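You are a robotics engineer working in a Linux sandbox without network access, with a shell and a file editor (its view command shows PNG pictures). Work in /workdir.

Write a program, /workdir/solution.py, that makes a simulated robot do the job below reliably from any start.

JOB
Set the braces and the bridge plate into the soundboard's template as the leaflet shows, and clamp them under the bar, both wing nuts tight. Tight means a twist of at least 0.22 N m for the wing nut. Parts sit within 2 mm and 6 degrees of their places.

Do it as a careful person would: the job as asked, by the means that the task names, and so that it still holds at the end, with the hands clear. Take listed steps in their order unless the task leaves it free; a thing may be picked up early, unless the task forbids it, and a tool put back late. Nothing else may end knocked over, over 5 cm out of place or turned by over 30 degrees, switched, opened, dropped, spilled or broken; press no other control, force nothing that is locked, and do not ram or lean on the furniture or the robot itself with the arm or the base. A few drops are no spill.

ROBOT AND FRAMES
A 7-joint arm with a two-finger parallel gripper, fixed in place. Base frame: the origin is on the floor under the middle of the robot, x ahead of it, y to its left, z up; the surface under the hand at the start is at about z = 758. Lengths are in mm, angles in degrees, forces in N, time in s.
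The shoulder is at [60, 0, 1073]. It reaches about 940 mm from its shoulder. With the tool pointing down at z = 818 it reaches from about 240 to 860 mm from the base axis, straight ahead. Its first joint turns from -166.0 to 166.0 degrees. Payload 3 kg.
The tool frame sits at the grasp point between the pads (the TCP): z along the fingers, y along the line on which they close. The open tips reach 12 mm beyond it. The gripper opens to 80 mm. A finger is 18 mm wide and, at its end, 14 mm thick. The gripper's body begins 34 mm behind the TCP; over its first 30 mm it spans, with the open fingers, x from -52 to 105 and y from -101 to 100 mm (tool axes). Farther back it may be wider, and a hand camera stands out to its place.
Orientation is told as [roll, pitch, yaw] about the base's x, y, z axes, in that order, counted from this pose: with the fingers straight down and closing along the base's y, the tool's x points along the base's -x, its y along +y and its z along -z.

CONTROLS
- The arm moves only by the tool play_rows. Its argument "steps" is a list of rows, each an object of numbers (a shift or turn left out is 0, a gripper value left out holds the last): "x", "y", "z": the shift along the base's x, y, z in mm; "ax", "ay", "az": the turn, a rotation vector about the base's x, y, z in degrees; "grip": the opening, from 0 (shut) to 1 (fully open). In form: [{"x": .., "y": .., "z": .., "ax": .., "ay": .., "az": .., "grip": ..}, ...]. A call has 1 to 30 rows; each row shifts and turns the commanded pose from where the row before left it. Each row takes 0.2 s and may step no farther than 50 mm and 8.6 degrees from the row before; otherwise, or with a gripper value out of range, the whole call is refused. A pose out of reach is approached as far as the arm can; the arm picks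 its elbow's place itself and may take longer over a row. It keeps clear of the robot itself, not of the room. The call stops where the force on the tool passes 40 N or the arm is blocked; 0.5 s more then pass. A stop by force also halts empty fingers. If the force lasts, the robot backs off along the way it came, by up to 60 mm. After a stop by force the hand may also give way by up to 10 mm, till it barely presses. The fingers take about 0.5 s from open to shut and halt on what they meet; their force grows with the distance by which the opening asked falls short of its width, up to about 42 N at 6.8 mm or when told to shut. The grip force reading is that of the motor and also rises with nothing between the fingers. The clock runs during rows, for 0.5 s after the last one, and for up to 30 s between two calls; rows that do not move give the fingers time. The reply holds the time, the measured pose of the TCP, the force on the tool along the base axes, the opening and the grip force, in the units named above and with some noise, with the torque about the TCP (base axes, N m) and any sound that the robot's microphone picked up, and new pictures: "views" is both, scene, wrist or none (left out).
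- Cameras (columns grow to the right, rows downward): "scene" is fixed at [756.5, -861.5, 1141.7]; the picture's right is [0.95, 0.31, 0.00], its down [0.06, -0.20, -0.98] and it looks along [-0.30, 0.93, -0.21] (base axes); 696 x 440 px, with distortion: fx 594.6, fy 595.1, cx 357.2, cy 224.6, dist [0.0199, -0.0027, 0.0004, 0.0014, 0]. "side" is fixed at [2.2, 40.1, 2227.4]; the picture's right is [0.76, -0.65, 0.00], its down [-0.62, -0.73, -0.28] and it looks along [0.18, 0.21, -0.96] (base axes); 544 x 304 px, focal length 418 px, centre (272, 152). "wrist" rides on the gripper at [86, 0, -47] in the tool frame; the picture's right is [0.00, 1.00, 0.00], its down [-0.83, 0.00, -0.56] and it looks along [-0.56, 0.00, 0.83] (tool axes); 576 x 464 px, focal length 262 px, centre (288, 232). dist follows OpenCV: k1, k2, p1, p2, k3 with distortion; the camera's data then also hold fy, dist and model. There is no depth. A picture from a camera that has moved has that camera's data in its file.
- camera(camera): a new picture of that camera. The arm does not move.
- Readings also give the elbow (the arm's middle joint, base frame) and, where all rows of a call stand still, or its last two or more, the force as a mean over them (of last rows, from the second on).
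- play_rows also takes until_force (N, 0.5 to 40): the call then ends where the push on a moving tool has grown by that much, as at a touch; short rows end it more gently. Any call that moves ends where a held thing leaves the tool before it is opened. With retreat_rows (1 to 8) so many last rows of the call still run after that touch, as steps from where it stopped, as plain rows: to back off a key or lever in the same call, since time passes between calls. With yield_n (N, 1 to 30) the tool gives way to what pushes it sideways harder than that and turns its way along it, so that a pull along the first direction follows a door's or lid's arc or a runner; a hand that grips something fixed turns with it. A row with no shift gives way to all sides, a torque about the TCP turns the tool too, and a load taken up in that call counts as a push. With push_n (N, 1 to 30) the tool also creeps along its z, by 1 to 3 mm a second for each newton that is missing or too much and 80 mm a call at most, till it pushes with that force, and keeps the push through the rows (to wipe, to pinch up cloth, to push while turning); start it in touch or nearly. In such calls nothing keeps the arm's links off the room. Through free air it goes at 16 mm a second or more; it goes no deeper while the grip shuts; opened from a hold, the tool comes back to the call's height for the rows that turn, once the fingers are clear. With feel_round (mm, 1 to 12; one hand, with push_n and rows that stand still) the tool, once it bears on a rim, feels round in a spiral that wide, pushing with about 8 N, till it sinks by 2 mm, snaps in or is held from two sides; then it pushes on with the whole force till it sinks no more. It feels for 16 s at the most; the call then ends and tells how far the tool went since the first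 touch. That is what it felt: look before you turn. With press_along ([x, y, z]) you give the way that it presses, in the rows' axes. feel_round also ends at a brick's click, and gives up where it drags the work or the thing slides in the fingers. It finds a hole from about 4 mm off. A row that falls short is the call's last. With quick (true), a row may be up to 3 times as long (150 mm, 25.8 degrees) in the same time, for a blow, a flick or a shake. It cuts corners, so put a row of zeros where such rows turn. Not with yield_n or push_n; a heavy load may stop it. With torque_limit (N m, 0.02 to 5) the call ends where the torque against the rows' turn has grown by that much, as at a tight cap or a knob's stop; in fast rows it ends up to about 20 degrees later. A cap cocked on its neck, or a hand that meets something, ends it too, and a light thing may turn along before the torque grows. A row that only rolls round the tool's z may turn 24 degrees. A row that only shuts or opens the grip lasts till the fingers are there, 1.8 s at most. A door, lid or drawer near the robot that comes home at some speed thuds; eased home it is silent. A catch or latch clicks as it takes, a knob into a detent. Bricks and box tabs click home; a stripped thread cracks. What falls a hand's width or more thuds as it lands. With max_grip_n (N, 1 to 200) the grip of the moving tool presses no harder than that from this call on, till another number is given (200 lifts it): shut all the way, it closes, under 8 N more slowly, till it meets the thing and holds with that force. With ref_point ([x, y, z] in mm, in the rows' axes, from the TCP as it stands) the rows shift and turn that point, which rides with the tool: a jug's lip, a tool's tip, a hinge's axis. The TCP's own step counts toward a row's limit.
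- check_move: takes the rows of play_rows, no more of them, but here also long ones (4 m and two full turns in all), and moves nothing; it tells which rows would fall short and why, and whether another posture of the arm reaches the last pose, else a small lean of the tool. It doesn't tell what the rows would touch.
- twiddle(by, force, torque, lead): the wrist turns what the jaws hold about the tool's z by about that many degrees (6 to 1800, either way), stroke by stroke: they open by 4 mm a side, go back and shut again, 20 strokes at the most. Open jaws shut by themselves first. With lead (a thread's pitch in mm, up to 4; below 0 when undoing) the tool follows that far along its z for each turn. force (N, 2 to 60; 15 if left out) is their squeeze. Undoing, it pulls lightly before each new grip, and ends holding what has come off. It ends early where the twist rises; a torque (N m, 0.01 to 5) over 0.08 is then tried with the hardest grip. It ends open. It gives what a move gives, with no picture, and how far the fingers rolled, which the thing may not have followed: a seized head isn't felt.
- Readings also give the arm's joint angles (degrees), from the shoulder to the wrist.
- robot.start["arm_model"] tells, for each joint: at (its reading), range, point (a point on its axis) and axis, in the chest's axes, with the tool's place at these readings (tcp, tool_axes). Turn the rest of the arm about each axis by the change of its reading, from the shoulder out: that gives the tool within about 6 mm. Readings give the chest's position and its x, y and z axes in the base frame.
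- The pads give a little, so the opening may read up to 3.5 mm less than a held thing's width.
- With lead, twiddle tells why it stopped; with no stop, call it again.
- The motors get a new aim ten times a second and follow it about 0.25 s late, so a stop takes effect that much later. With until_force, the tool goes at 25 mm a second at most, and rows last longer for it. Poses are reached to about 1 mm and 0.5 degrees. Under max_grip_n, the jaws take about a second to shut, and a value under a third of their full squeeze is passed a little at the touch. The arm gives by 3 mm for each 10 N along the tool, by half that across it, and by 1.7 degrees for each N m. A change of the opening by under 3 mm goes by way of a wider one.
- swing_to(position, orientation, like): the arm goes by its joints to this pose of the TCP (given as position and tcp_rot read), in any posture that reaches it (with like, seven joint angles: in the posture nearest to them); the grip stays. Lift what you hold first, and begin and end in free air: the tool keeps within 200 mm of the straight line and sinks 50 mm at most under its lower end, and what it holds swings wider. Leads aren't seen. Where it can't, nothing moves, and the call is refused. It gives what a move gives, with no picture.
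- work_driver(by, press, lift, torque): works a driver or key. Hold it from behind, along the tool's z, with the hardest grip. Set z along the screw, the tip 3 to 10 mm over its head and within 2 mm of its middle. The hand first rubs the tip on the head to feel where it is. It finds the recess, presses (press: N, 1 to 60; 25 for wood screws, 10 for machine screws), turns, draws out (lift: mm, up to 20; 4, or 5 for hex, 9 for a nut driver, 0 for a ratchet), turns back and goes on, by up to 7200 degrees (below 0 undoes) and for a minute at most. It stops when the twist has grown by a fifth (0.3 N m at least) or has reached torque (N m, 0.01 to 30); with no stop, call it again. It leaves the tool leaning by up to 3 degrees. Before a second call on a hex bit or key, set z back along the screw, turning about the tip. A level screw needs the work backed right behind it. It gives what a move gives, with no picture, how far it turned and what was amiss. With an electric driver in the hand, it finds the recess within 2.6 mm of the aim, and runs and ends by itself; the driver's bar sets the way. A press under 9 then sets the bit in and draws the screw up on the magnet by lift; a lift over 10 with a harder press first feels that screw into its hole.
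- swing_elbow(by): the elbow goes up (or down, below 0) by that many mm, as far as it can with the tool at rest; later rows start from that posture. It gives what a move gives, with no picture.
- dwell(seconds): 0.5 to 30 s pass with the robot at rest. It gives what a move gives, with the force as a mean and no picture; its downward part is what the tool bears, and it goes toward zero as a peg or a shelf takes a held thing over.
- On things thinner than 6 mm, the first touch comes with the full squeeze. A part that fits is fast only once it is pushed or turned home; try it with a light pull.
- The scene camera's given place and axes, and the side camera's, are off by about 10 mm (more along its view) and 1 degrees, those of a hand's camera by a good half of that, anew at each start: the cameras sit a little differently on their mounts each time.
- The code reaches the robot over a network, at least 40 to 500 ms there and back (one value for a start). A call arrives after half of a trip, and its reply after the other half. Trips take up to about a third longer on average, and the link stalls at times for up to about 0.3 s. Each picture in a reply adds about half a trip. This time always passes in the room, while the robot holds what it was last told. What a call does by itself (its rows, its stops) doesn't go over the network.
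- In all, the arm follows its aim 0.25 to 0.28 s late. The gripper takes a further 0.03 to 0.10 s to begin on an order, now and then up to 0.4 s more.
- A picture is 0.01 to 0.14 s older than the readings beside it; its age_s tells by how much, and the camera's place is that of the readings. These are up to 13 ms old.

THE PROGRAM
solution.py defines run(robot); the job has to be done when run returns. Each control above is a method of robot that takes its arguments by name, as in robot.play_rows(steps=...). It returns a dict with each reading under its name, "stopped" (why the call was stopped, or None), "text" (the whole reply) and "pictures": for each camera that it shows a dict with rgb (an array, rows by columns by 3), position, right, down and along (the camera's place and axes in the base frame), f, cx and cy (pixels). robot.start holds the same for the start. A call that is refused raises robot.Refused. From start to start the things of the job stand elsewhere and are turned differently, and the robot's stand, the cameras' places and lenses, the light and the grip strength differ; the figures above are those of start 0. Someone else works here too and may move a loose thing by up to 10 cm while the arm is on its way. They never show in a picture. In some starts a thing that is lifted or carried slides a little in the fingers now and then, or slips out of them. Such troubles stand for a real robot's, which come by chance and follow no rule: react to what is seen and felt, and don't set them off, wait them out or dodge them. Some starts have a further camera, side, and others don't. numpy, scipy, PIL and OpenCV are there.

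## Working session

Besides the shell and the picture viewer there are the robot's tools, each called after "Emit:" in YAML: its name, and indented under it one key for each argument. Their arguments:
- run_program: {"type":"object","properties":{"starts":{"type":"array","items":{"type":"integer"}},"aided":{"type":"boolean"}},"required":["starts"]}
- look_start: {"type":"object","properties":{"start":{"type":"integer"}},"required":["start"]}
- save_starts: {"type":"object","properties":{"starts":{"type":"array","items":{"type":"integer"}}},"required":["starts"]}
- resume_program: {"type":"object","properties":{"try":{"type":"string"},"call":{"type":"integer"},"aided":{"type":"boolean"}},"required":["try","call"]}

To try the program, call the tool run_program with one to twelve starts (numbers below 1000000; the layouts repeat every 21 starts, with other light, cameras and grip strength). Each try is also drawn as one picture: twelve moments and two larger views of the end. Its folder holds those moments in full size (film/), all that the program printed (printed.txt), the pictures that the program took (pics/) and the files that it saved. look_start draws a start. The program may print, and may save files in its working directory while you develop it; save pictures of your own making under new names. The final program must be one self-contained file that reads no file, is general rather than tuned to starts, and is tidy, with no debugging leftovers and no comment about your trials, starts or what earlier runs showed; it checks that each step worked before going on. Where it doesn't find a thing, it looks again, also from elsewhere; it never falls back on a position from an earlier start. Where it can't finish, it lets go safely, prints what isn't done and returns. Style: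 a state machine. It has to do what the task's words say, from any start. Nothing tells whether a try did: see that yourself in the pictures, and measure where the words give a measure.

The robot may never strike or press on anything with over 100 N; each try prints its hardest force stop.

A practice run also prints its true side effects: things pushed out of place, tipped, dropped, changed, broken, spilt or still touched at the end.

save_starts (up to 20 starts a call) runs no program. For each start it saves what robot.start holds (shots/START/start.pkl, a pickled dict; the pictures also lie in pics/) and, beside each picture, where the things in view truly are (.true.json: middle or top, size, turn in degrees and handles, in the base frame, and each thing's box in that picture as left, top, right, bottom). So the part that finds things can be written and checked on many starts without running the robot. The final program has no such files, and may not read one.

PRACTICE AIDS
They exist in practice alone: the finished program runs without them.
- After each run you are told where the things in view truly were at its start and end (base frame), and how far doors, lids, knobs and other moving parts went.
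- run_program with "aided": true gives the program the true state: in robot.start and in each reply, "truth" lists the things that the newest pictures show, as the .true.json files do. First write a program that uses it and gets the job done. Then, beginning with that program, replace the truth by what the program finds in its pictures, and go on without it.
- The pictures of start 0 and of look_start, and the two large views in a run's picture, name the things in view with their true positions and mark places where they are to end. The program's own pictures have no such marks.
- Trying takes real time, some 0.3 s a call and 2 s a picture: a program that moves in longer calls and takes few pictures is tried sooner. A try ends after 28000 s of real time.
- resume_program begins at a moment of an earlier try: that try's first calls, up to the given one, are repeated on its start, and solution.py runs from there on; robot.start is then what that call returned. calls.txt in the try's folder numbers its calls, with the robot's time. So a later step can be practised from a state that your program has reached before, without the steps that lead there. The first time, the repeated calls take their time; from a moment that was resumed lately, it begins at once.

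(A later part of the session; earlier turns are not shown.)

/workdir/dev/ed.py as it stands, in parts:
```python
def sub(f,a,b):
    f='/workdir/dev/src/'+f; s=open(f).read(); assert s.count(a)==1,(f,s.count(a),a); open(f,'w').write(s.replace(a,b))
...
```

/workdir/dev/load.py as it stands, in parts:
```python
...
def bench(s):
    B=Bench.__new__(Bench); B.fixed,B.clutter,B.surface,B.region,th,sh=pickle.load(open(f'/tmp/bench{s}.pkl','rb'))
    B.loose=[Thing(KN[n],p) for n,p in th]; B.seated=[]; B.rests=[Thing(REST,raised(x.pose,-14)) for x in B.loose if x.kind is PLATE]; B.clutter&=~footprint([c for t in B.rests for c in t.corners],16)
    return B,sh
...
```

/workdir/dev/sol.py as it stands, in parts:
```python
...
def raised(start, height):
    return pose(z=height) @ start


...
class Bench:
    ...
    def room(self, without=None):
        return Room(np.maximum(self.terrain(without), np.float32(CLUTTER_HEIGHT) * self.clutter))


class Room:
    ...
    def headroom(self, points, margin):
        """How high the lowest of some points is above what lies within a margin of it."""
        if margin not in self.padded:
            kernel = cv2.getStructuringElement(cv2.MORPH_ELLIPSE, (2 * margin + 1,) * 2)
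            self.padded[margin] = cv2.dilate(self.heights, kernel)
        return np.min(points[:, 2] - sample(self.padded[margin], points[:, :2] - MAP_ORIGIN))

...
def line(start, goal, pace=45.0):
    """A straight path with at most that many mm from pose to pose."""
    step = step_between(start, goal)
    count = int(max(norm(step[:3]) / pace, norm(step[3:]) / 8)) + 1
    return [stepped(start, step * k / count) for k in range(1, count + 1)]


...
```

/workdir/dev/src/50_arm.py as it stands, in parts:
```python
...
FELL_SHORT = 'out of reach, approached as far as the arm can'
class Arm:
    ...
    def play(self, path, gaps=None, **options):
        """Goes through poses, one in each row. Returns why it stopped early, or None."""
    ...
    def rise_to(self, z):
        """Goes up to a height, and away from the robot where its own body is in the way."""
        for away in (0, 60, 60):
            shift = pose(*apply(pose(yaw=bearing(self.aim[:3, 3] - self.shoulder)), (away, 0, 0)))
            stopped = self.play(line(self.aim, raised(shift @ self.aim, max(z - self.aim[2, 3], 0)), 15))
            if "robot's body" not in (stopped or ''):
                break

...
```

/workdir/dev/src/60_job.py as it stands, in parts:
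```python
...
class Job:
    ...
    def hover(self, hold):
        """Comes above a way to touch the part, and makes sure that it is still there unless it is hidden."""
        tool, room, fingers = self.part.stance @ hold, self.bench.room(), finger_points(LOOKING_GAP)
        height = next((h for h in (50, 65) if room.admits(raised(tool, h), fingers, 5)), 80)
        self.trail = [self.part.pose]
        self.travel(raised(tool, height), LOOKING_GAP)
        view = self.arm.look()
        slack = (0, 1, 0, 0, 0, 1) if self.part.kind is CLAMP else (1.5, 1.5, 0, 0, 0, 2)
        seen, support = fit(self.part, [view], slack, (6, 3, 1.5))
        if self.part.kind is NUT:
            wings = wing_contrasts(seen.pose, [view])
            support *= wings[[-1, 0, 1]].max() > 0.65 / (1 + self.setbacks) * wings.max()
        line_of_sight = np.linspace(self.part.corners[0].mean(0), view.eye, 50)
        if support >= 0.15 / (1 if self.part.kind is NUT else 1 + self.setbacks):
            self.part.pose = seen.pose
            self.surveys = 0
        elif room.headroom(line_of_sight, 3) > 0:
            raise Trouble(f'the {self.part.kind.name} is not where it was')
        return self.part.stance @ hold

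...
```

```bash
cd /workdir
cp -r dev/src dev/src_ctx15; grep -n "TROUBLE\|EXC\|LAID\|RESULT" runs/068_start362/log.txt | cut -c1-260 | tail -30; tail -5 runs/068_start362/joints.txt | cut -c1-200; cat dev/tail_x21.py
```

```text
208:RESULT 2 1 setbacks 0 rounds 1
209:LAID [-246.   13.]
220:RESULT 2 2 setbacks 0 rounds 1
221:LAID [216.   1.]
234:RESULT 2 3 setbacks 0 rounds 1
235:LAID [245. -43.]
245:RESULT 2 4 setbacks 0 rounds 1
271:RESULT 1 1 setbacks 0 rounds 1
272:LAID [  -1. -143.]
285:  TROUBLE the arm was stopped (row 1 (row 1: the arm would meet the robot's body; short by 22.0 mm and 0.0 degrees))
290:  TROUBLE the arm was stopped (row 1 (row 1: joint 4 at its end (1 is at the shoulder); short by 22.0 mm and 0.0 degrees))
295:  TROUBLE the arm was stopped (row 1 (row 1: joint 4 at its end (1 is at the shoulder); short by 21.0 mm and 0.0 degrees))
300:  TROUBLE the arm was stopped (row 1 (row 1: joint 4 at its end (1 is at the shoulder); short by 21.0 mm and 0.0 degrees))
305:  TROUBLE the arm was stopped (row 1 (row 1: joint 4 at its end (1 is at the shoulder); short by 21.0 mm and 0.0 degrees))
310:  TROUBLE the arm was stopped (row 1 (row 1: joint 4 at its end (1 is at the shoulder); short by 21.0 mm and 0.0 degrees))
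315:  TROUBLE the arm was stopped (row 1 (row 1: joint 4 at its end (1 is at the shoulder); short by 20.0 mm and 0.0 degrees))
320:  TROUBLE the arm was stopped (row 1 (row 1: joint 4 at its end (1 is at the shoulder); short by 21.0 mm and 0.0 degrees))
325:  TROUBLE the arm was stopped (row 1 (row 1: joint 4 at its end (1 is at the shoulder); short by 21.0 mm and 0.0 degrees))
330:  TROUBLE the arm was stopped (row 1 (row 1: joint 4 at its end (1 is at the shoulder); short by 20.0 mm and 0.0 degrees))
335:  TROUBLE the arm was stopped (row 1 (row 1: joint 4 at its end (1 is at the shoulder); short by 21.0 mm and 0.0 degrees))
339:  TROUBLE the arm was stopped (row 1 (row 1: joint 4 at its end (1 is at the shoulder); short by 21.0 mm and 0.0 degrees))
1001.1 recover [-24.9, 3.7, 29.4, 173.9, -28.6, 2.4, -11.9] [162.5, -0.9, 1387.2] [336.8, 68.1, 798.9] 45.0 row 1 (row 1: joint 4 at its end (1 is at the shoulder); short by 14.0 mm and 0.0 degrees)
1002.2 survey [-24.9, 3.7, 29.4, 173.9, -28.6, 2.5, -11.9] [162.5, -0.9, 1387.2] [336.8, 68.1, 798.9] 45.0 row 1 (row 1: joint 4 at its end (1 is at the shoulder); short by 21.0 mm and 0.0 degrees)
1003.1 finish [-24.9, 3.7, 29.4, 173.9, -28.6, 2.4, -11.9] [162.5, -0.9, 1387.2] [336.8, 68.1, 798.9] 45.0
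1004.0 finish [-24.9, 3.7, 29.4, 173.9, -28.6, 2.4, -11.9] [162.5, -0.9, 1387.2] [336.8, 68.2, 798.8] 45.0 row 1 (row 1: joint 4 at its end (1 is at the shoulder); short by 14.0 mm and 0.0 degrees)
1004.9 finish [-24.9, 3.7, 29.4, 173.9, -28.6, 2.5, -11.9] [162.5, -0.9, 1387.2] [336.8, 68.1, 798.9] 45.0 row 1 (row 1: joint 4 at its end (1 is at the shoulder); short by 21.0 mm and 0.0 degrees)
# whole job, but each nut is first let fall near the board's edge three times
_init=Job.__init__
def __init__(self,robot):
    _init(self,robot); self.n={1:0,2:0}; self.rng=np.random.default_rng(); self.last=None
Job.__init__=__init__
_carry=Job.carry
def carry(self):
    if self.part.kind is not NUT or self.grasp.aside: return _carry(self)
    arm=self.arm; room=self.bench.room(); i=len(self.steps); self.n[i]+=1; _log('RESULT',i,self.n[i],'setbacks',self.setbacks,'rounds',self.rounds)
    if self.n[i]>3: self.last=None; return _carry(self)
    rng=self.rng; self.rounds=self.setbacks=0
    real=rng.random()<0.4
    for k in range(500):
        w=rng.choice([0,0,1,-1]); d=rng.uniform(-12,25)
        p=(rng.uniform(-200,200),-142-d) if w==0 else (w*(225+d),rng.uniform(-120,60))
        tool=pose(*p,rng.uniform(22,45 if w==0 else 80),rng.uniform(0,360),rng.normal()*15,rng.normal()*12)@self.hold
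        if real: p=(rng.choice([-1,1])*rng.uniform(202,250),rng.normal()*5); tool=pose(*p,rng.uniform(76,86),rng.uniform(0,360),rng.normal()*4)@self.hold
        if within_reach(tool,arm.shoulder) and room.admits(tool,np.r_[finger_points(50),Thing(NUT,inv(self.hold)).underside],3) and all(norm(t.pose[:2,3]-p)>70 for t in self.bench.loose): break
    self.travel(tool); self.trail=[pose(*p)]
    arm.set_gap(50); self.hold=None; arm.rise(40); _log('LAID',np.round(p))
    return self.search
Job.carry=carry
_add=Bench.add
def add(self,thing): _J['job'].last=thing if thing.kind.colour=='steel' else None; _add(self,thing)
Bench.add=add
_choose=Job.choose
def choose(self):
    if self.last is not None and self.steps and self.candidates():
        pick=[min(self.candidates(),key=lambda t:norm((t.pose-self.last.pose)[:2,3]))]
        self.candidates=lambda:pick
        try: return _choose(self)
        finally: del self.candidates
    return _choose(self)
choose.__name__='choose'
Job.choose=choose
```

```bash
cd /workdir; cat dev/src/30_fit.py
```

```text
# ---------------------------------------------------------------------------- fitting parts

def outline(thing, eye):
    """Points on a thing's silhouette and on the rim of its upper faces, in its own frame.

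    Each comes with its tangent, an inward vector and whether it lies on that rim.
    """
    eye = apply(inv(thing.pose), eye)
    samples = []
    for solid in thing.kind.solids:
        facing = np.array([(eye - face[0]) @ n > 0 for face, n in zip(solid.faces, solid.normals)])
        upper = facing & (solid.normals @ thing.pose[2, :3] > 0.7) & (not thing.kind.tilt)
        for first, second, left, right in solid.edges:
            rim = upper[left] != upper[right]
            if rim or facing[left] != facing[right]:
                a, b = solid.corners[[first, second]]
                count = int(max(np.sqrt(norm(b - a)), norm(b - a) / 12))
                face = left if (upper if rim else facing)[left] else right
                inward = solid.faces[face].mean(0) - (a + b) / 2
                samples += [(a + (b - a) * (k + 1) / (count + 1), (b - a) / norm(b - a), inward, rim)
                            for k in range(count)]
    return [np.array(column) for column in zip(*samples)]


def four_sides(kind, points, tangents):
    """Masks that sort the points of an outline into the two ends and the two flanks."""
    end = np.abs(points[:, 0]) > (6 if kind.colour == 'steel' else kind.length / 2 - 1)
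    if kind is PLATE:
        end |= np.abs(tangents[:, 1]) > 0.5
    return [end & (points[:, 0] > 0), end & (points[:, 0] < 0),
            ~end & (points[:, 1] > 0), ~end & (points[:, 1] <= 0)]


Match = namedtuple('Match', 'points tangents rim normals pixels strength')


def match_outline(thing, view, reach):
    """Looks for a thing's outline in a view."""
    points, tangents, inward, rim = outline(thing, view.eye)
    turn = thing.pose[:3, :3].T
    places = apply(thing.pose, points)
    pixels, normals = image_normals(view, places, tangents @ turn, inward @ turn)
    in_slot = np.all(np.abs(places - (0, 0, SLOT_FLOOR)) < (170, 120, 2.5), axis=1)
    seen = sample(view.open_area, pixels) & ~in_slot
    if len(thing.kind.solids) > 1:
        seen &= rim | ~sample(view.silhouette(thing.corners), pixels - 2 * normals)
    return Match(points[seen], tangents[seen], rim[seen], normals[seen],
                 *find_edges(view, pixels[seen], normals[seen], reach))


def fit(thing, views, slack, reaches=(3, 2, 1.5)):
    """Moves a thing onto its edges in some views, and tells how well they bear it out (0 to 1).

    The slack is the likely error of its shift and turn, along its own axes.
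    """
    def misfit(x):
        place = thing.pose @ motion(x * slack)
        return np.concatenate([
            np.sum((view.project(apply(place, match.points)) - match.pixels) * match.normals, axis=1)
            for view, match in zip(views, matches)])

    x = np.zeros(6)
    for reach in reaches:
        moved = Thing(thing.kind, thing.pose @ motion(x * slack))
        matches = [match_outline(moved, view, reach) for view in views]
        points, tangents, rim, _, _, strength = map(np.concatenate, zip(*matches))
        weight = (strength > 4) * np.where(rim, 1, 0.5)
        if np.count_nonzero(weight) < 6:
            return thing, 0.0
        x = least_squares(lambda x: np.r_[misfit(x) * weight, 0.3 * x], x,
                          loss='cauchy', f_scale=0.5, max_nfev=12).x
    borne = (weight > 0) & (np.abs(misfit(x)) < 0.9)
    shares = [max((borne[group].sum() + 0.5) / (group.sum() + 1)
                  for group in (side, side & rim, side & ~rim) if group.sum() >= side.sum() / 3)
              for side in four_sides(thing.kind, points, tangents)]
    return Thing(thing.kind, thing.pose @ motion(x * slack)), float(np.prod(shares) ** 0.5)


def near_views(views, point):
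    """The views that show a point best."""
    on_board = point[2] >= BOARD_TOP
    showing = [view for view in views
               if view.shows(point[None], view.open_area & (on_board | ~view.fixture))[0]]
    return sorted(showing, key=lambda view: norm((view.eye - point) * (1.5, 1.5, 1)))[:3]


def views_of(thing, views):
    """The views that show a thing's two ends best."""
    ends = apply(thing.pose, [(side * 0.4 * thing.kind.length, 0, 0) for side in (-1, 1)])
    return list(dict.fromkeys(view for end in ends for view in near_views(views, end)))


def tint_at(views, points):
    """The median tint of some points."""
    values = [sample(view.tint, view.project(points))[view.shows(points)] for view in views]
    values = np.concatenate([np.zeros((0, 2)), *values])
    return np.median(values, axis=0) if len(values) else np.full(2, np.nan)


def core(thing):
    """Points well inside a thing, solid by solid."""
    return [np.concatenate([corners.mean(0) + share * (corners - corners.mean(0))
                            for share in (0.3, 0.6)]) for corners in thing.corners]


def filling(thing, views):
    """The share of a thing's emptiest solid that is seen to cover the bench."""
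    shares = []
    for points in core(thing):
        seen = sum(view.shows(points).sum() for view in views)
        covered = sum(view.shows(points, view.open_area & ~view.bare).sum() for view in views)
        shares.append(covered / max(seen, 1))
    return min(shares)


def has_colour(thing, views):
    red, blue = tint_at(views, core(thing)[0])
    ranges = {'spruce': (-0.05, 0.42, -0.32, 0.3), 'brown': (0.22, 0.62, -0.3, 0.05),
              'red': (0.42, 1.5, -0.3, 0.2)}[thing.kind.colour]
    return ranges[0] < red < ranges[1] and ranges[2] < blue < ranges[3]


def has_mark(thing, views):
    """Whether a cross brace shows its mark at the right end."""
    red, blue = tint_at(views, core(thing)[1])
    return red > 0.5 if thing.kind.mark == 'red' else blue > 0.25


# ---------------------------------------------------------------------------- the bench

MAP_ORIGIN, MAP_SHAPE = np.array([-720.0, -340.0]), (760, 1440)
ON_FLAT = (4, 4, 0, 0, 0, 4)
WING_YAWS = range(0, 180, 6)


def on_map(view, image, z):
    """Lays an image onto the map, whose cells are 1 mm wide, at a height."""
    homography = view.lens @ (inv(view.camera) @ pose(*MAP_ORIGIN, z))[:3, [0, 1, 3]]
    blend = cv2.INTER_NEAREST if image.dtype == np.uint8 else cv2.INTER_LINEAR
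    return cv2.warpPerspective(image, homography, MAP_SHAPE[::-1], flags=cv2.WARP_INVERSE_MAP | blend)


def carve(views, z):
    """Maps of where the views show room, and where matter, at a height."""
    free, filled = np.zeros((2, *MAP_SHAPE), bool)
    for view in views:
        labels = np.where(view.bare, 1, 2 * ~view.fixture) * view.open_area
        cells = on_map(view, labels.astype(np.uint8), z)
        free |= cells == 1
        filled |= cells == 2
    return free, filled & ~free


def footprint(point_sets, grow=0):
    """The map of the convex hulls of some sets of points."""
    mask = np.zeros(MAP_SHAPE, np.uint8)
    for points in point_sets:
        hull = cv2.convexHull(np.round((points[:, :2] - MAP_ORIGIN) * 8).astype(np.int32))
        cv2.fillConvexPoly(mask, hull, 1, shift=3)
    return grown(mask, grow)


def find_leaflet(free):
    """The leaflet stands behind the board, where a straight edge of its width hides the bench."""
    border = np.array([(x, 0) for x in np.linspace(-200, 200, 21)] +
                      [(x, y) for x in (-210, 210) for y in (8, 16, 24, 32)], float)
    inward = np.where(border[:, 1:] == 0, (0, 1), -np.sign(border) * (1, 0))
    room = cv2.GaussianBlur(free.astype(np.float32), (0, 0), 2)
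    places = lattice((-200, 200), (140, 330), (0, 0), 2)[:, None, :2] - MAP_ORIGIN
    best = []
    for yaw in range(-25, 26):
        turn = pose(yaw=yaw)[:2, :2].T
        inner, outer = (sample(room, places + (border + side * inward) @ turn) for side in (3, -3))
        score = np.mean(outer - inner, axis=1)
        best.append((score.max(), yaw, *(places[score.argmax(), 0] + MAP_ORIGIN)))
    score, yaw, x, y = max(best)
    if score < 0.3:
        raise Trouble('the leaflet is not seen')
    return pose(x, y, 0, yaw)


def blob_directions(blob):
    """The directions of a blob's long straight borders."""
    contour = max(cv2.findContours(blob, cv2.RETR_EXTERNAL, cv2.CHAIN_APPROX_NONE)[0], key=len)
    box = cv2.boxPoints(cv2.minAreaRect(contour))
    corners = cv2.approxPolyDP(contour, 2.5, True)[:, 0]
    sides = sorted(np.roll(corners, -1, 0) - corners, key=norm, reverse=True)
    directions = [bearing(max(box[1] - box[0], box[2] - box[1], key=norm))]
    for side in sides:
        if norm(side) > 25 and all(abs(wrap(2 * (bearing(side) - d))) > 8 for d in directions):
            directions.append(bearing(side))
    return directions[:4]


def guesses(kind, blob, free, origin):
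    """Poses in which a kind of part would fill a blob of the map."""
    merit = np.float32(np.where(blob, 1, -2.0 * free))
    centre = np.array(blob.shape[::-1]) / 2
    length, width = (REST.length, PLATE.width) if kind is PLATE else (kind.length, kind.width)
    places = []
    for yaw in blob_directions(blob):
        turn = cv2.getRotationMatrix2D(tuple(centre), yaw, 1)
        level = cv2.warpAffine(merit, turn, blob.shape[::-1])
        means = cv2.blur(cv2.GaussianBlur(level, (0, 0), 2.5), (length | 1, width | 1),
                         borderType=cv2.BORDER_CONSTANT)
        _, best, _, peak = cv2.minMaxLoc(means)
        if best > 0.0:
            x, y = origin + cv2.invertAffineTransform(turn) @ (*peak, 1)
            flips = (0, 180) if kind.mark or kind is PLATE else (0,)
            heights = (REST.height, 0) if kind is PLATE else (0,)
            places += [pose(x, y, z, yaw + flip) for flip in flips for z in heights]
    return places


def find_nuts(views, region):
    """A wing nut's flanks mirror the bench, so it is found by the bright ring round its hole."""
    ring = np.zeros((13, 13), np.uint8)
    ring[tuple(np.round(circle(6, 6) + 6).astype(int).T)] = 1
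    total, weight = np.zeros((2, *MAP_SHAPE), np.float32)
    rows, columns = np.ogrid[:MAP_SHAPE[0], :MAP_SHAPE[1]]
    for view in views:
        x, y = view.eye[:2] - MAP_ORIGIN
        steep = (view.eye[2] ** 2 / (view.eye[2] ** 2 + (columns - x) ** 2 + (rows - y) ** 2)) ** 2
        light = cv2.blur(on_map(view, view.log_rgb[..., 0], HUB_HEIGHT), (2, 2))
        seen = on_map(view, grown(view.open_area, -8).astype(np.uint8), HUB_HEIGHT) * steep
        total += seen * np.clip(cv2.erode(light, ring) - light, 0, 0.6)
        weight += seen
    merit = cv2.GaussianBlur(total / (weight + 0.2), (0, 0), 1) * grown(region, -7)
    peaks = np.argwhere((merit > 0.06) & (merit == cv2.dilate(merit, np.ones((15, 15)))))
    found = []
    for row, column in sorted(peaks, key=lambda peak: -merit[tuple(peak)])[:25]:
        place = pose(*(MAP_ORIGIN + (column, row)))
        near = near_views(views, raised(place, HUB_HEIGHT)[:3, 3])
        if near:
            nut = Thing(NUT, place @ pose(yaw=WING_YAWS[wing_contrasts(place, near).argmax()]))
            found.append(fit(nut, near, (2, 2, 0, 0, 0, 4), (2, 1.5)))
    return [(nut, min(1.5 * support, 1)) for nut, support in found if support > 0.35]


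def wing_contrasts(place, views):
    """How much the upper edges of both wings stand out from what lies beside them, for each yaw."""
    edge = np.array([(11, 0, 15), (13, 0, 18), (15, 0, 20), (16.5, 0, 20), (18, 0, 19.5)])
    contrasts = []
    for yaw, side in product(WING_YAWS, (0, 180)):
        points = [apply(place @ pose(yaw=yaw + side), edge + (0, y, 0)) for y in (0, -4, 4)]
        values = [[sample(view.log_rgb[..., 0], view.project(line)) for line in points] for view in views]
        on, left, right = np.moveaxis(values, 1, 0)
        contrasts.append(np.mean(np.clip(np.abs(on - (left + right) / 2), 0, 0.5)))
    return np.sqrt(np.reshape(contrasts, (-1, 2)).prod(1))


def find_things(views, wanted, region):
    """Finds parts of the wanted kinds (a list, with repeats) within a region of the map."""
    free, filled = carve(views, 3)
    filled = cv2.morphologyEx((filled & region).astype(np.uint8), cv2.MORPH_OPEN, np.ones((2, 2)))
    count, labels, stats, _ = cv2.connectedComponentsWithStats(grown(filled, 1).astype(np.uint8))
    found = find_nuts(views, region) if NUT in wanted else []
    for i in range(1, count):
        left, top, width, height, area = stats[i]
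        size = int(np.hypot(width, height)) + 24
        corner = np.array([left + (width - size) // 2, top + (height - size) // 2])
        shift = np.c_[np.eye(2), -corner]
        blob, room = (cv2.warpAffine(mask.astype(np.uint8), shift, (size, size))
                      for mask in (labels == i, free))
        for kind in dict.fromkeys(wanted):
            if kind is NUT or area < 0.15 * kind.length * kind.width or size < 0.8 * kind.length:
                continue
            things = [Thing(kind, place) for place in guesses(kind, blob, room, MAP_ORIGIN + corner)]
            for thing in things:
                near = views_of(thing, views)
                if near and filling(thing, near) > 0.5 and (not kind.mark or has_mark(thing, near)):
                    seen, support = fit(thing, near, ON_FLAT)
                    found.append((seen, support * (1 if has_colour(seen, near) else 0.5)))
    ranked = []
    for thing, support in found:
        cells = footprint(thing.corners, 3)
        blob_area = stats[np.setdiff1d(labels[cells], 0), 4].sum()
        ranked.append((support * np.clip(1.5 * cells.sum() / (blob_area + 1), 0.5, 1), thing))
    things, taken = [], np.zeros(MAP_SHAPE, bool)
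    for score, thing in sorted(ranked, key=lambda pair: -pair[0]):
        cells = footprint(thing.corners)
        needed = wanted.count(thing.kind) > sum(other.kind is thing.kind for other in things)
        if score > 0.3 and needed and taken[cells].mean() < 0.2:
            things.append(thing)
            taken |= cells
    return things
```

```bash
cd /workdir; sed -n 270,292p runs/068_start362/log.txt | cut -c1-260; grep -n "" runs/068_start362/joints.txt | awk '$1 ~ /:9[4-7]/' | cut -c1-200 | head -40
```

```text
   play take/grip {'max_grip_n': 200}  [ 0.35  0.71  0.27  0.07  0.09 -0.15] F [-0.27  0.12  0.44] T [0.04, -0.03, 0.05] gap 13.8
RESULT 1 1 setbacks 0 rounds 1
LAID [  -1. -143.]
search wing nut t 942.8 pic 78
   trace wing nut from [  -1.04 -143.04    0.  ] to [  -1.04 -143.04    0.  ] 0 -> [  41.12 -159.67    0.68] [ -0.4    1.13 -44.88]  0.68 pics [78, 79, 80]
choose wing nut t 953.0 pic 81
   part [  41.12 -159.67    0.68] -45 grasp (array([ 0. ,  0. , 14.2]), 152, array([0., 0.]), 20, np.float64(18.0)) slide (0.0, 0.0, array([0., 0.]), array([ -3.85, -14.5 ])) cpu 0
slide_clear wing nut t 953.0 pic 81
   fit slide_clear/hover wing nut [ 0.32  0.14  0.    0.    0.   -0.3 ] 0.82 pics [81]
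   play slide_clear/come_down/come_near/correct {'until_force': 5}  [ 0.19 -0.03 -0.31  0.14  0.02  0.16] F [-0.5 -0.3  0.5] T [0.0, -0.01, 0.0] gap 12.5
   play slide_clear/come_down/lower {'until_force': 5}  [ 0.39 -0.23 -1.02  0.14  0.02  0.16] F [ 0.4 -0.1  0.1] T [0.0, -0.05, -0.01] gap 12.5
   play slide_clear/grip {'max_grip_n': 7}  [ 0.89  0.16 -0.92 -0.21  0.24  0.07] F [-0.12 -0.09 -0.25] T [0.02, 0.03, -0.01] gap 3.2
   play slide_clear {'until_force': 8}  [-0.1   0.17 -0.82 -0.21  0.24  0.07] F [-0.5  0.2 -0.3] T [0.02, -0.04, 0.03] gap 3.2
search wing nut t 972.6 pic 82
   play look_round/look_from/travel {} ow 1: the arm would meet the robot's body [-55.43 -46.2  -31.9    0.78   0.57  31.63] F [ 0.2 -0.9  0. ] T [0.02, 0.01, 0.01] gap 80.3
  TROUBLE the arm was stopped (row 1 (row 1: the arm would meet the robot's body; short by 22.0 mm and 0.0 degrees))
recover wing nut t 974.5 pic 82
   play recover/clear_hand/rise_to {} ow 1: joint 4 at its end (1 is at the shoulder) [ -0.2   -0.1  -71.65   0.07  -0.07  -0.  ] F [ 0.6  0.5 -1.1] T [0.0, 0.03, -0.01] gap 80.3
search wing nut t 976.2 pic 82
   play look_round/look_from/travel {} ow 1: joint 4 at its end (1 is at the shoulder) [-55.43 -46.3  -30.4    0.78   0.57  31.63] F [ 0.2 -0.3 -0.2] T [0.04, 0.01, -0.01] gap 80.3
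  TROUBLE the arm was stopped (row 1 (row 1: joint 4 at its end (1 is at the shoulder); short by 22.0 mm and 0.0 degrees))
recover wing nut t 977.3 pic 82
   play recover/clear_hand/rise_to {} ow 1: joint 4 at its end (1 is at the shoulder) [  0.2    0.2  -70.95   0.     0.     0.  ] F [-0.9  0.9  0.1] T [0.0, 0.02, 0.03] gap 80.3
46:94.5 take [31.1, 53.5, 2.2, 76.3, -2.1, 50.1, 40.0] [317.2, 159.5, 1195.3] [681.6, 400.7, 806.2] -6.1
47:95.4 take [31.1, 53.4, 2.2, 76.4, -2.1, 50.1, 39.9] [317.2, 159.5, 1195.3] [681.5, 400.5, 806.4] -6.1
48:96.6 take [31.2, 53.4, 2.1, 76.4, -2.0, 50.1, 40.4] [317.2, 159.5, 1195.3] [681.6, 400.5, 806.4] -6.6
49:97.8 take [31.3, 57.1, 2.0, 74.9, -2.1, 47.9, 40.4] [324.2, 162.0, 1173.7] [681.6, 400.4, 772.8] -6.6
438:940.5 take [6.6, 14.1, 3.3, 151.2, 46.7, 41.5, 15.5] [215.8, 24.1, 1361.4] [387.0, 113.0, 791.2] -47.3
439:941.6 take [6.6, 14.0, 3.3, 151.2, 46.6, 41.5, 15.5] [215.8, 24.1, 1361.4] [386.9, 113.0, 791.2] -47.3
440:942.8 take [6.7, 6.4, 2.3, 153.0, 42.4, 46.1, 20.7] [176.4, 16.3, 1378.0] [387.6, 113.3, 831.1] -47.3
441:946.2 search [7.4, 0.2, 1.5, 168.5, -0.1, 11.2, 9.2] [142.7, 14.3, 1387.1] [383.6, 50.2, 821.2] -0.3
442:947.1 search [7.4, 0.2, 1.5, 168.5, -0.1, 11.3, 9.2] [143.3, 12.8, 1389.9] [383.7, 50.2, 821.2] -0.3
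443:949.2 search [12.8, 6.4, 5.1, 158.9, -2.3, 14.7, 20.4] [175.0, 36.4, 1378.7] [422.9, 121.3, 820.5] -0.3
444:950.0 search [12.8, 6.4, 5.1, 158.9, -2.3, 14.7, 20.4] [175.0, 36.4, 1378.7] [422.8, 121.1, 820.5] -0.3
445:952.1 search [20.5, 5.6, 9.1, 160.2, -3.8, 14.2, 33.5] [158.4, 49.7, 1380.5] [383.0, 190.1, 820.5] -0.3
446:953.0 search [20.5, 5.6, 9.1, 160.2, -3.7, 14.2, 33.5] [158.2, 51.6, 1376.8] [383.0, 190.1, 820.5] -0.3
447:960.6 slide_clear [-8.0, 0.1, 21.5, 173.6, 5.1, 5.3, -36.7] [142.7, 16.4, 1387.2] [352.1, 64.2, 811.1] 45.1
448:962.4 slide_clear [-7.9, 0.1, 21.5, 173.6, 5.4, 5.2, -36.8] [142.7, 16.4, 1387.2] [352.1, 64.4, 811.0] 45.1
449:963.8 slide_clear [-7.9, 0.1, 21.5, 173.6, 5.4, 5.2, -36.8] [142.7, 16.4, 1387.2] [352.1, 64.4, 811.0] 45.1
450:965.0 slide_clear [8.2, 10.3, -0.9, 171.5, -15.9, -2.9, -21.9] [199.6, 19.3, 1369.8] [350.7, 63.7, 777.5] 45.1
451:966.1 slide_clear [8.4, 10.5, -1.0, 171.4, -15.9, -3.1, -21.9] [197.9, 16.6, 1368.2] [351.1, 64.3, 776.9] 45.1
452:967.5 slide_clear [12.2, 15.7, -4.3, 170.1, -14.9, -7.1, -22.2] [224.5, 29.0, 1355.0] [350.9, 64.1, 759.5] 45.1
453:968.8 slide_clear [10.3, 15.6, -3.0, 169.9, -15.6, -6.3, -22.0] [222.5, 21.8, 1356.3] [351.3, 63.6, 759.6] 45.0
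454:970.4 slide_clear [13.2, 14.9, -4.1, 172.1, -14.4, -7.8, -21.5] [218.3, 28.9, 1356.5] [336.8, 68.4, 760.7] 45.0
455:971.4 slide_clear [13.2, 14.9, -4.1, 172.1, -14.4, -7.8, -21.5] [218.3, 28.9, 1356.5] [336.9, 68.4, 760.7] 45.0
456:972.6 slide_clear [-2.3, 5.5, 8.5, 173.9, -23.0, 0.0, -15.8] [172.9, 8.7, 1379.4] [336.4, 68.3, 791.0] 45.0
457:974.5 search [-17.3, 4.3, 21.6, 173.7, -29.3, 1.9, -11.5] [165.1, -0.4, 1381.4] [336.7, 68.3, 796.4] 45.0 row 1 (row 1: the arm would meet the robot's body; short by 22.0 mm and 0.0 degrees)
458:975.4 recover [-17.2, 4.3, 21.6, 173.7, -29.3, 1.9, -11.5] [165.1, -0.4, 1381.4] [336.6, 68.3, 796.4] 45.0
459:976.2 recover [-23.2, 4.0, 27.2, 173.7, -30.8, 2.4, -10.3] [162.6, -4.3, 1386.3] [336.6, 68.5, 798.1] 45.0 row 1 (row 1: joint 4 at its end (1 is at the shoulder); short by 13.0 mm and 0.0 degrees
460:977.3 search [-23.2, 4.1, 27.1, 173.7, -30.8, 2.3, -10.4] [164.4, -2.1, 1383.7] [336.6, 68.3, 797.9] 45.0 row 1 (row 1: joint 4 at its end (1 is at the shoulder); short by 22.0 mm and 0.0 degrees)
461:978.1 recover [-23.2, 4.1, 27.1, 173.7, -30.8, 2.3, -10.4] [164.4, -2.1, 1383.7] [336.6, 68.3, 797.9] 45.0
462:979.0 recover [-24.9, 3.7, 29.4, 174.0, -28.6, 2.4, -12.0] [162.5, -0.9, 1387.2] [336.8, 68.1, 798.8] 45.0 row 1 (row 1: joint 4 at its end (1 is at the shoulder); short by 13.0 mm and 0.0 degrees
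```

```bash
cd /workdir; grep -n "LAID" runs/068_start364/log.txt | tail -3; n=$(grep -n "LAID" runs/068_start364/log.txt | tail -1 | cut -d: -f1); tail -n +$n runs/068_start364/log.txt | grep -v "trace.* 170 ->" | cut -c1-230 | head -120
```

```text
291:LAID [-238.    3.]
379:LAID [221.  25.]
391:LAID [-243. -106.]
LAID [-243. -106.]
search wing nut t 1157.2 pic 114
   trace wing nut from [-243.   -106.23    0.  ] to [-243.   -106.23    0.  ] 0 -> [-240.99  -73.87   -0.53] [-1.41 -1.76 23.55] SIDE+ 0.51 pics [114, 115, 116]
choose wing nut t 1171.5 pic 117
   part [-240.99  -73.87   -0.53] 24 grasp None slide (0.0, 0.0, array([0., 0.]), array([-14.74,  -2.78])) cpu 1
slide_clear wing nut t 1171.5 pic 117
   fit slide_clear/hover wing nut [-1.08  0.48 -0.    0.    0.    0.08] 0.39 pics [117]
   play slide_clear/come_near/correct {'until_force': 5}  [-0.18  0.45  0.06 -0.11  0.11  0.35] F [ 0.07 -0.35  1.  ] T [0.02, 0.02, 0.02] gap 0.0
   play slide_clear/lower {'until_force': 2} in row 8: TOUCH [-1.1   1.23 11.19 -0.11  0.11  0.35] F [-0.   -0.42  1.1 ] T [-0.02, -0.02, -0.02] gap 0.0
   play slide_clear/press {'push_n': 7, 'press_along': [0, 0, -1]}  [-0.42  0.85 -0.2   0.01  0.1  -0.  ] F [ 0.74 -1.58  6.  ] T [-0.03, 0.08, -0.01] gap 0.0
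   play slide_clear/press {'push_n': 7, 'press_along': [0, 0, -1]}  [ 0.17  1.1   2.8   0.29 -0.13  0.01] F [0.78 0.49 8.9 ] T [-0.08, -0.06, 0.01] gap 0.0
search wing nut t 1192.6 pic 118
   trace wing nut from [-240.99  -73.87   -0.53] to [-255.8   -76.47   -0.53] 24 -> [-239.16  -74.74   -0.21] [-2.68 -1.33 16.27] SIDE+ 0.44 pics [118, 119, 120]
choose wing nut t 1204.5 pic 121
   part [-239.16  -74.74   -0.21] 16 grasp None slide (0.0, 0.0, array([0., 0.]), array([-14.8 ,   2.46])) cpu 1
slide_clear wing nut t 1204.5 pic 121
   fit slide_clear/hover wing nut [-0.49  0.32 -0.   -0.   -0.    0.05] 0.33 pics [121]
   play slide_clear/come_near/correct {'until_force': 5}  [ 0.87 -0.13 -0.39 -0.03 -0.37  0.23] F [ 0.21 -0.64 -0.3 ] T [-0.01, 0.04, -0.03] gap 0.0
   play slide_clear/lower {'until_force': 2} in row 8: TOUCH [ 0.52  0.37 10.41 -0.12 -0.4   0.23] F [ 0.35 -0.07  0.6 ] T [-0.01, 0.03, 0.0] gap 0.0
   play slide_clear/press {'push_n': 7, 'press_along': [0, 0, -1]}  [-0.42  0.57 -0.6   0.07  0.12  0.  ] F [ 0.83 -1.7   6.19] T [-0.07, 0.09, 0.04] gap 0.0
   play slide_clear/press {'push_n': 7, 'press_along': [0, 0, -1]}  [-1.25  0.6   2.2   0.1   0.03  0.  ] F [-2.69  1.42  7.3 ] T [-0.03, 0.03, -0.01] gap 0.0
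search wing nut t 1226.9 pic 122
   trace wing nut from [-239.16  -74.74   -0.21] to [-254.06  -71.92   -0.22] 16 -> [-258.57  -76.13    0.54] [ -0.29   0.47 -81.84]  0.76 pics [122, 123, 124]
choose wing nut t 1239.5 pic 125
   part [-258.57  -76.13    0.54] -82 grasp (array([ 0. ,  0. , 14.2]), 180, array([0., 0.]), 24, np.float64(2.0)) slide False cpu 0
take wing nut t 1239.5 pic 125
   fit take/hover wing nut [ 0.04  0.2   0.    0.   -0.   -0.56] 0.65 pics [125]
   play take/come_down/come_near/correct {'until_force': 5}  [-0.08 -0.54 -0.4   0.02  0.04  0.21] F [-0.21 -0.21 -0.8 ] T [-0.02, 0.0, -0.01] gap 24.4
   play take/come_down/lower {'until_force': 5}  [-0.22 -0.39 -1.36  0.02  0.04  0.21] F [ 0.78 -0.21  0.2 ] T [0.03, 0.01, 0.04] gap 24.4
   play take/come_down/correct {'until_force': 5}  [-0.15 -0.32  0.24  0.02  0.04  0.21] F [0.42 0.14 0.7 ] T [0.0, -0.02, 0.0] gap 24.4
   play take/grip {'max_grip_n': 200}  [-0.22 -0.39  0.14  0.02  0.04 -0.29] F [ 0.16 -0.19  0.22] T [-0.01, 0.02, 0.02] gap 15.3
RESULT 2 4 setbacks 0 rounds 3
carry wing nut t 1255.5 pic 126
start_nut wing nut t 1270.4 pic 126
   play start_nut/line_up/correct {'until_force': 5}  [ 0.4   0.61  6.43 -0.24  0.03  0.09] F [-0.71  0.71  0.1 ] T [0.0, 0.01, 0.03] gap 15.3
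   play start_nut/lower {'until_force': 3} in row 7: TOUCH [ 0.61  0.83 -1.17 -0.24  0.03  0.09] F [-0.64  0.07 -0.4 ] T [-0.02, 0.01, 0.01] gap 15.3
   play start_nut/press {'push_n': 4, 'press_along': [0, 0, -1]}  [ -0.38  -1.01  -5.77   0.12  -0.54 179.79] F [0.07 0.21 3.6 ] T [-0.04, -0.02, 0.01] gap 15.3
run_nut_down wing nut t 1280.9 pic 126
   play run_nut_down/correct {'until_force': 5}  [ 0.63  0.44 -0.22 -0.1   0.08 -0.2 ] F [-0.07  0.07 -0.4 ] T [0.03, -0.02, -0.01] gap 49.8
   play run_nut_down {'torque_limit': 0.2}  [-0.08 -0.26  0.2  -0.28  0.17 -0.51] F [-3.61 -0.63  1.4 ] T [0.04, -0.02, 0.0] gap 15.5
   play run_nut_down {'torque_limit': 0.2}  [-0.08 -0.69  0.2  -0.15 -0.01 -0.61] F [-3.53  0.57  0.3 ] T [0.04, 0.06, -0.03] gap 14.5
   play run_nut_down {'torque_limit': 0.2}  [ 0.06 -0.26 -0.2  -0.37 -0.24 -0.61] F [-1.63 -3.04 -0.4 ] T [-0.01, -0.02, -0.05] gap 14.2
   play run_nut_down {'torque_limit': 0.2}  [ 0.2   0.3  -0.1  -0.15 -0.01 -0.61] F [-2.33  2.62 -0.6 ] T [-0.02, 0.03, 0.02] gap 14.6
   play run_nut_down {'torque_limit': 0.2}  [-0.01 -0.33  0.1  -0.28  0.17 -0.51] F [-3.96  0.15  2.2 ] T [0.0, 0.02, 0.0] gap 14.5
   play run_nut_down {'torque_limit': 0.2}  [-0.08 -0.26  0.3  -0.28  0.17 -0.31] F [-1.49 -3.32  2.  ] T [-0.01, -0.01, -0.04] gap 14.5
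   play run_nut_down {'torque_limit': 0.2}  [-0.22 -0.41  1.   -0.24  0.03 -0.31] F [-2.69 -1.27  1.  ] T [-0.05, 0.01, 0.05] gap 14.4
   play run_nut_down {'torque_limit': 0.2}  [ 0.27  0.51 -0.1  -0.28 -0.06 -0.61] F [-2.97  3.4  -0.2 ] T [0.14, -0.02, -0.02] gap 14.3
   play run_nut_down {'torque_limit': 0.2}  [-0.01 -0.19  0.4  -0.33  0.08 -0.41] F [-1.98  2.55  1.2 ] T [0.07, 0.1, -0.05] gap 14.3
   play run_nut_down {'torque_limit': 0.2}  [ 0.06 -0.26 -0.1  -0.24  0.03 -0.31] F [-2.4  -0.42 -0.4 ] T [0.02, -0.02, 0.04] gap 14.4
   play run_nut_down {'torque_limit': 0.2}  [ 0.13  0.23  1.2  -0.42 -0.1  -0.41] F [-0.42 -0.57  0.6 ] T [-0.02, 0.02, -0.01] gap 13.9
   play run_nut_down {'torque_limit': 0.2} in row 8: the torque grew by the amount asked [  1.05   0.16   2.1   -0.16  -0.36 115.99] F [ 1.27 -0.14  0.2 ] T [0.0, -0.02, 0.02] gap 14.2
choose wing nut t 1389.0 pic 126
   part [334.01 124.64   0.  ] 10 grasp (array([-4.81, -1.2 , 16.81]), 14, array([  5.81, -23.29]), 24, np.float64(15.3)) slide False cpu 0
take wing nut t 1389.0 pic 126
   fit take/hover wing nut [ 0.  0.  0.  0.  0. -0.] 0.0 pics [126]
   play take/come_down/come_near/correct {'until_force': 5}  [ 0.48 -0.91 -0.96  0.38  0.12  0.03] F [ 0.28 -0.71 -0.3 ] T [-0.01, 0.0, -0.02] gap 24.6
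   play take/come_down/come_near/correct {'until_force': 5}  [ 0.13  1.    0.14 -0.28  0.05  0.04] F [-0.   -0.71  0.8 ] T [0.02, 0.01, 0.0] gap 24.6
   play take/come_down/lower {'until_force': 5}  [-0.86  1.28 -0.78 -0.41  0.1   0.  ] F [ 0.35 -0.21  0.2 ] T [-0.02, 0.01, 0.0] gap 24.6
   play take/come_down/correct {'until_force': 5}  [ 0.13  0.29 -0.11  0.05 -0.24  0.02] F [ 0.28 -0.14  0.7 ] T [-0.04, 0.02, 0.0] gap 24.6
   play take/grip {'max_grip_n': 200}  [ 0.13  0.29 -0.11  0.05 -0.24  0.02] F [-0.01 -0.04 -0.2 ] T [0.03, -0.01, -0.02] gap 0.0
  TROUBLE the wing nut is not between the fingers
recover wing nut t 1405.3 pic 127
search wing nut t 1407.5 pic 127
   trace wing nut from [334.01 124.64   0.  ] to [334.01 124.64   0.  ] 10 -> [397.41 179.77   2.34] [ -2.88  -0.79 128.86] SIDE- 0.09 pics [127, 128, 129]
survey wing nut t 1423.3 pic 130
   loose [('wing n', 391, 170, 0, 8)] cpu 4
choose wing nut t 1470.0 pic 141
  TROUBLE the hand has no room at the wing nut
recover wing nut t 1470.0 pic 141
survey wing nut t 1473.6 pic 141
   loose [('wing n', 391, 170, 0, 8)] cpu 5
choose wing nut t 1516.1 pic 152
  TROUBLE the hand has no room at the wing nut
recover wing nut t 1516.1 pic 152
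search wing nut t 1520.0 pic 152
   trace wing nut from [334.01 124.64   0.  ] to [334.01 124.64   0.  ] 10 -> [391.94 165.1    4.73] [15.11  4.57 44.53]  0.15 pics [152, 153, 154]
choose wing nut t 1532.0 pic 155
survey wing nut t 1532.0 pic 155
   loose [('wing n', 391, 170, 0, 9)] cpu 4
choose wing nut t 1578.5 pic 166
  TROUBLE the hand has no room at the wing nut
recover wing nut t 1578.5 pic 166
survey wing nut t 1581.9 pic 166
   loose [('wing n', 391, 170, 0, 7)] cpu 4
choose wing nut t 1623.0 pic 177
  TROUBLE the hand has no room at the wing nut
recover wing nut t 1623.0 pic 177
search wing nut t 1626.6 pic 177
   trace wing nut from [334.01 124.64   0.  ] to [334.01 124.64   0.  ] 10 -> [354.3   90.47   3.92] [ -4.1   -5.64 -27.06]  0.08 pics [177, 178, 179]
choose wing nut t 1637.8 pic 180
finish wing nut t 1637.8 pic 180
```

```bash
cd /workdir; cat dev/ed.py; python3 - <<'E'
import sys; sys.path.insert(0,'dev')
from ed import *
sub('60_job.py',"        elif room.headroom(line_of_sight, 3) > 0:","        elif self.bench.room(self.part).headroom(line_of_sight, 3) > 0:")
sub('50_arm.py',"""            if "robot's body" not in (stopped or ''):
                break""","""            if not self.reading.get(FELL_SHORT):
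                break""")
sub('50_arm.py',"            stopped = self.play(line(self.aim, raised(shift @ self.aim, max(z - self.aim[2, 3], 0)), 15))","            self.play(line(self.aim, raised(shift @ self.aim, max(z - self.aim[2, 3], 0)), 15))")
sub('50_arm.py','"""Goes up to a height, and away from the robot where its own body is in the way."""','"""Goes up to a height, and away from the robot where the arm cannot fold any further."""')
E
grep -n "short" runs/068_start362/calls.txt | head -3 | cut -c1-400; cat dev/tail_log.py | head -80; cat dev/dry.py | head -70
```

```text
def sub(f,a,b):
    f='/workdir/dev/src/'+f; s=open(f).read(); assert s.count(a)==1,(f,s.count(a),a); open(f,'w').write(s.replace(a,b))
def between(f,a,z,b):
    """replace from the start of a up to (not including) z"""
    f='/workdir/dev/src/'+f; s=open(f).read(); i=s.index(a); j=s.index(z,i+1) if z else len(s); open(f,'w').write(s[:i]+b+s[j:])

import pickle,time,sys,inspect
np.set_printoptions(precision=2,suppress=True,linewidth=250)
Arm.force=property(lambda self:self.board[:3, :3].T @ self.reading.get('mean force', self.reading['contact_force']))
_LOG=open('log.txt','w'); _FITS=[]; _SHOTS=[]; _J={}
def _log(*a): print(*a,file=_LOG,flush=True)
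def _who():
    return '/'.join(f.function for f in inspect.stack(0)[2:7][::-1] if f.function not in('run','_play','_fit','follow','<module>','_state','<listcomp>'))
_fit0=fit
def _fit(thing,views,slack,*a,**k):
    out=_fit0(thing,views,slack,*a,**k); who=_who()
    if 'find_' not in who and 'trace' not in who:
        _log('   fit',who,thing.kind.name[:12],step_between(np.eye(4),inv(thing.pose)@out[0].pose),round(out[1],2),'pics',[v.index for v in views])
        _FITS.append((who,thing.kind.name+'~'*postures(thing.kind.toppled_from or thing.kind).index(thing.kind),thing.pose.copy(),out[0].pose.copy(),out[1],[v.index for v in views]))
    return out
fit=_fit
_trace0=trace
def trace(kind,trail,views,terrain):
    th,s=_trace0(kind,trail,views,terrain); j=_J['job']
    _log('   trace',kind.name[:12],'from',trail[0][:3,3],'to',trail[-1][:3,3],round(bearing(trail[-1][:3,0])),'->',th.pose[:3,3],Rotation.from_matrix(th.pose[:3,:3]).as_euler('xyz',degrees=True),(('','ON WINGS','SIDE+','SIDE-','UPSIDE') if kind is NUT else ('','LYING','ON BACK'))[postures(kind).index(th.kind)],round(s,2),'pics',[v.index for v in views])
    _FITS.append(('trace',kind.name+'~'*postures(kind).index(th.kind),trail[-1],th.pose.copy(),s,[v.index for v in views],trail,[(x.kind.name,x.pose.copy()) for x in j.bench.loose+j.bench.seated]))
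    return th,s
_view0=Arm.view_of
def _view(self,reply):
    v=_view0(self,reply); v.index=len(_SHOTS)
    shot=dict(reply['pictures']['wrist']); shot['rgb']=cv2.imencode('.png',np.ascontiguousarray(shot['rgb']))[1]
    _SHOTS.append((shot,self.gap,_J.get('state'))); return v
Arm.view_of=_view
_play0=Arm.play
def _play(self,path,gaps=None,**o):
    try: st=_play0(self,path,gaps,**o)
    except Exception as e:
        _log('   EXC',_who(),e,'at',self.tool[:3,3],'gap',self.gap,'t',self.reading['clock'],self.reading['stopped']); raise
    if st or (set(o)-{'views'}):
        j=_J['job']; ref=j.grasp.seat@j.hold if j.hold is not None and j.grasp and _J['state'] in('seat','start_nut','press_home','cross','ease_in') else path[-1]
        _log('   play',_who(),{k:v for k,v in o.items()},(st or '').split(';')[0].replace('the force on the tool changed by as much as was asked','TOUCH')[8:90],step_between(ref,self.tool),'F',self.force,'T',self.reading['torque'],'gap',self.gap)
    if 'sound' in self.reading['text']: _log('   SOUND',[l for l in self.reading['text'].split('\n') if 'sound' in l])
    return st
Arm.play=_play
def _wrap_state(name):
    f=getattr(Job,name)
    def _state(self):
        _J['state']=name; _J['job']=self; t=time.process_time()
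        _log(name,self.steps[0][0].name if self.steps else '','t',self.arm.reading['clock'],'pic',len(_SHOTS))
        try: nxt=f(self)
        except Exception as e: _log('  TROUBLE',e); raise
        finally:
            pickle.dump(dict(shots=_SHOTS,fits=_FITS,board=self.arm.board,mount=self.arm.mount,stated=self.arm.stated_mount,shoulder=self.arm.shoulder),open('log.pkl','wb'))
        if name=='survey':
            _log('   loose',[(x.kind.name[:6],*np.round(x.pose[:3,3]).astype(int).tolist(),round(bearing(x.pose[:3,0]))) for x in self.bench.loose],'cpu',round(time.process_time()-t))
            _FITS.append(('bench',[(x.kind.name,x.pose.copy()) for x in self.bench.loose],[(x.kind.name,x.pose.copy()) for x in self.bench.seated],[k.name for k,_ in self.steps],len(_SHOTS)))
        if name=='choose' and nxt in(self.take,self.slide_clear):
            g=self.grasp; _log('   part',self.part.pose[:3,3],round(bearing(self.part.pose[:3,0])),'grasp',g and (g.hold[:3,3],round(heading_and_lean(g.hold)[0]),heading_and_lean(g.hold)[1][:2],g.gap,round(g.cost,1)),'slide',nxt==self.slide_clear and (self.slide[0].play,self.slide[0].skew,heading_and_lean(self.slide[0].hold)[1][:2],self.slide[1][:2,3]),'cpu',round(time.process_time()-t))
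        return nxt
    _state.__name__=name; setattr(Job,name,_state)
for _n in ('find_board calibrate survey choose slide_clear take carry seat check_seated start_nut run_nut_down recover finish inspect put_aside search press_home cross reopen ease_in').split():
    if hasattr(Job,_n): _wrap_state(_n)
_JLOG=open('joints.txt','w')
_play1=Arm.play
def _play(self,path,gaps=None,**o):
    try: return _play1(self,path,gaps,**o)
    finally: print(self.reading['clock'],_J.get('state'),self.reading['joint angles'],self.reading['elbow'],self.reading['position'],self.reading['tcp_rot'][2],*[v for k,v in self.reading.items() if 'out of reach' in k],file=_JLOG,flush=True)
Arm.play=_play
# dry run of the planning on made-up layouts: dry.py FIRST LAST
from load import *
import time,io,contextlib
import gzip; LAY=pickle.load(gzip.open('/workdir/dev/lays.pkl.gz','rb'))
dist=lambda m:cv2.distanceTransform(np.uint8(~m),cv2.DIST_L2,5)
OPEN=Run('058_start272').view(8).open_area
def make(seed):
    rng=np.random.default_rng(seed); D=LAY[int(rng.integers(21))]
    B=Bench.__new__(Bench); B.fixed,B.surface,B.region=D['fixed'],D['surface'],D['region']; B.clutter=D['clutter'].copy(); B.clutter[:,:1270]=False; B.seated=[]
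    clut=dist(B.clutter) if B.clutter.any() else np.full(MAP_SHAPE,99.)
    leaf=dist((B.fixed>0)&(B.fixed<1000)&~footprint([FIXTURE[0].corners],2))
    while True:
        B.loose=[]; B.rests=[]; taken=np.zeros(MAP_SHAPE,bool)
        for kind in [CLAMP,PLATE,RED,BLUE,SHOULDER,LONG_BAR,SHORT_BAR,GRAFT,*[FINGER]*4,NUT,NUT]:
            for _ in range(300):
                c=[p for k,p in LAY[int(rng.integers(21))]['loose'] if k==kind.name]; p=c[rng.integers(len(c))]
                s,a={CLAMP:((40,6),2),PLATE:((25,25),8),RED:((20,30),8),BLUE:((20,30),8)}.get(kind,((25,25),40))
                xy=p[:2,3]+rng.normal(size=2)*s
                t=Thing(kind,pose(*xy,p[2,3].round(),bearing(p[:3,0])+rng.normal()*a))
                cs=t.corners+(Thing(REST,raised(t.pose,-14)).corners if kind is PLATE else []); f=footprint(cs)
                if f.any() and B.region[f].all() and not taken[f].any() and clut[f].min()>10 and (seed<300 or leaf[f].min()>15) and 310<norm(xy-D['base'][:2]) and norm(xy-D['shoulder'][:2])<852 and -225<xy[1] and -510<xy[0]<530: break
            else: break
            B.loose.append(t); taken|=footprint(cs,15)
            if kind is PLATE: B.rests=[Thing(REST,raised(t.pose,-14))]
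        if len(B.loose)==14: return B,D
class FakeArm:
    def __init__(s,sh): s.shoulder=sh; s.aim=hand_pose(*PARKING_POSE); s.gap=80
    tool=property(lambda s:s.aim)
    def unwind(s,p): pass
    def raise_elbow(s): pass
    def follow(s,path,gaps=None):
        s.worst=max(getattr(s,'worst',0),*[stretch(t,s.shoulder) for t in path]); s.aim=path[-1]
        if gaps and gaps[0]: s.gap=gaps[0]
    def look(s): return s.aim
def cover(job,D):
    views=job.look_from([hand_pose(*n) for n in SURVEY_POSES]); out=[]
    for t in job.bench.loose:
        for e in (-0.5,0.5):
            p=apply(t.pose,(e*t.kind.length,0,0)); n=0
            for tool in views:
                l=apply(inv(tool@D['mount']),p); u=l[:2]/l[2]*262+(288,232)
                n+= l[2]>0 and sample(OPEN,u[None])[0]
            if n<1 and t.kind is not CLAMP: out.append((t.kind.name[:6],p[:2].round().tolist(),int(n)))
    return out
def dry(seed,verbose=False):
    B,D=make(seed); job=Job.__new__(Job); sol.Arm=lambda r:FakeArm(D['shoulder']); job.__init__(None); job.bench=B; notes=[]
    cv=cover(job,D)
    if cv: notes.append(f'COVER {cv}')
    while job.steps:
        job.in_doubt=False
        try:
            nxt=job.choose(); part=job.part; at=f'{part.kind.name[:6]}@{part.pose[:2,3].round().tolist()},{round(bearing(part.pose[:3,0]))}'
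            if nxt==job.finish: notes.append('FAIL '+at); break
            def hover(hold):
                tool,room=part.stance@hold,B.room(); h=next((h for h in (50,65) if room.admits(raised(tool,h),finger_points(LOOKING_GAP),5)),80)
                job.travel(raised(tool,h),LOOKING_GAP); return tool
            if nxt==job.slide_clear:
                sl,shift,goal=job.slide; job.arm.aim=raised(shift@hover(sl.hold),30); part.pose=goal
                how='rake' if sl.play else 'pinch' if sl.pinch else 'press'
                if sl.may_topple or how!='rake' or verbose: notes.append(how+'!'*bool(sl.may_topple)+' '+at)
                job.look_round(part.pose,part.kind.length+60,(-70,0,70))
            elif nxt==job.take:
                g=job.grasp; job.arm.aim=raised(hover(g.askew@g.hold),12); job.arm.gap=g.width; job.hold=g.hold; B.loose.remove(part)
                if g.cost>17 or g.aside: notes.append(f'cost {g.cost:.0f} {"aside "*g.aside}'+at)
                job.carry(); job.arm.aim=raised(g.seat@job.hold,40); job.hold=None
                if g.aside: B.loose.append(Thing(part.kind,g.seat))
                else: job.step_done(Thing(part.kind,g.seat if part.kind is not NUT else pose(*g.seat[:2,3],NUT_SEAT)))
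            else: notes.append('?? '+nxt.__name__); break
        except Trouble as e:
            part=job.part; job.setbacks+=1
```

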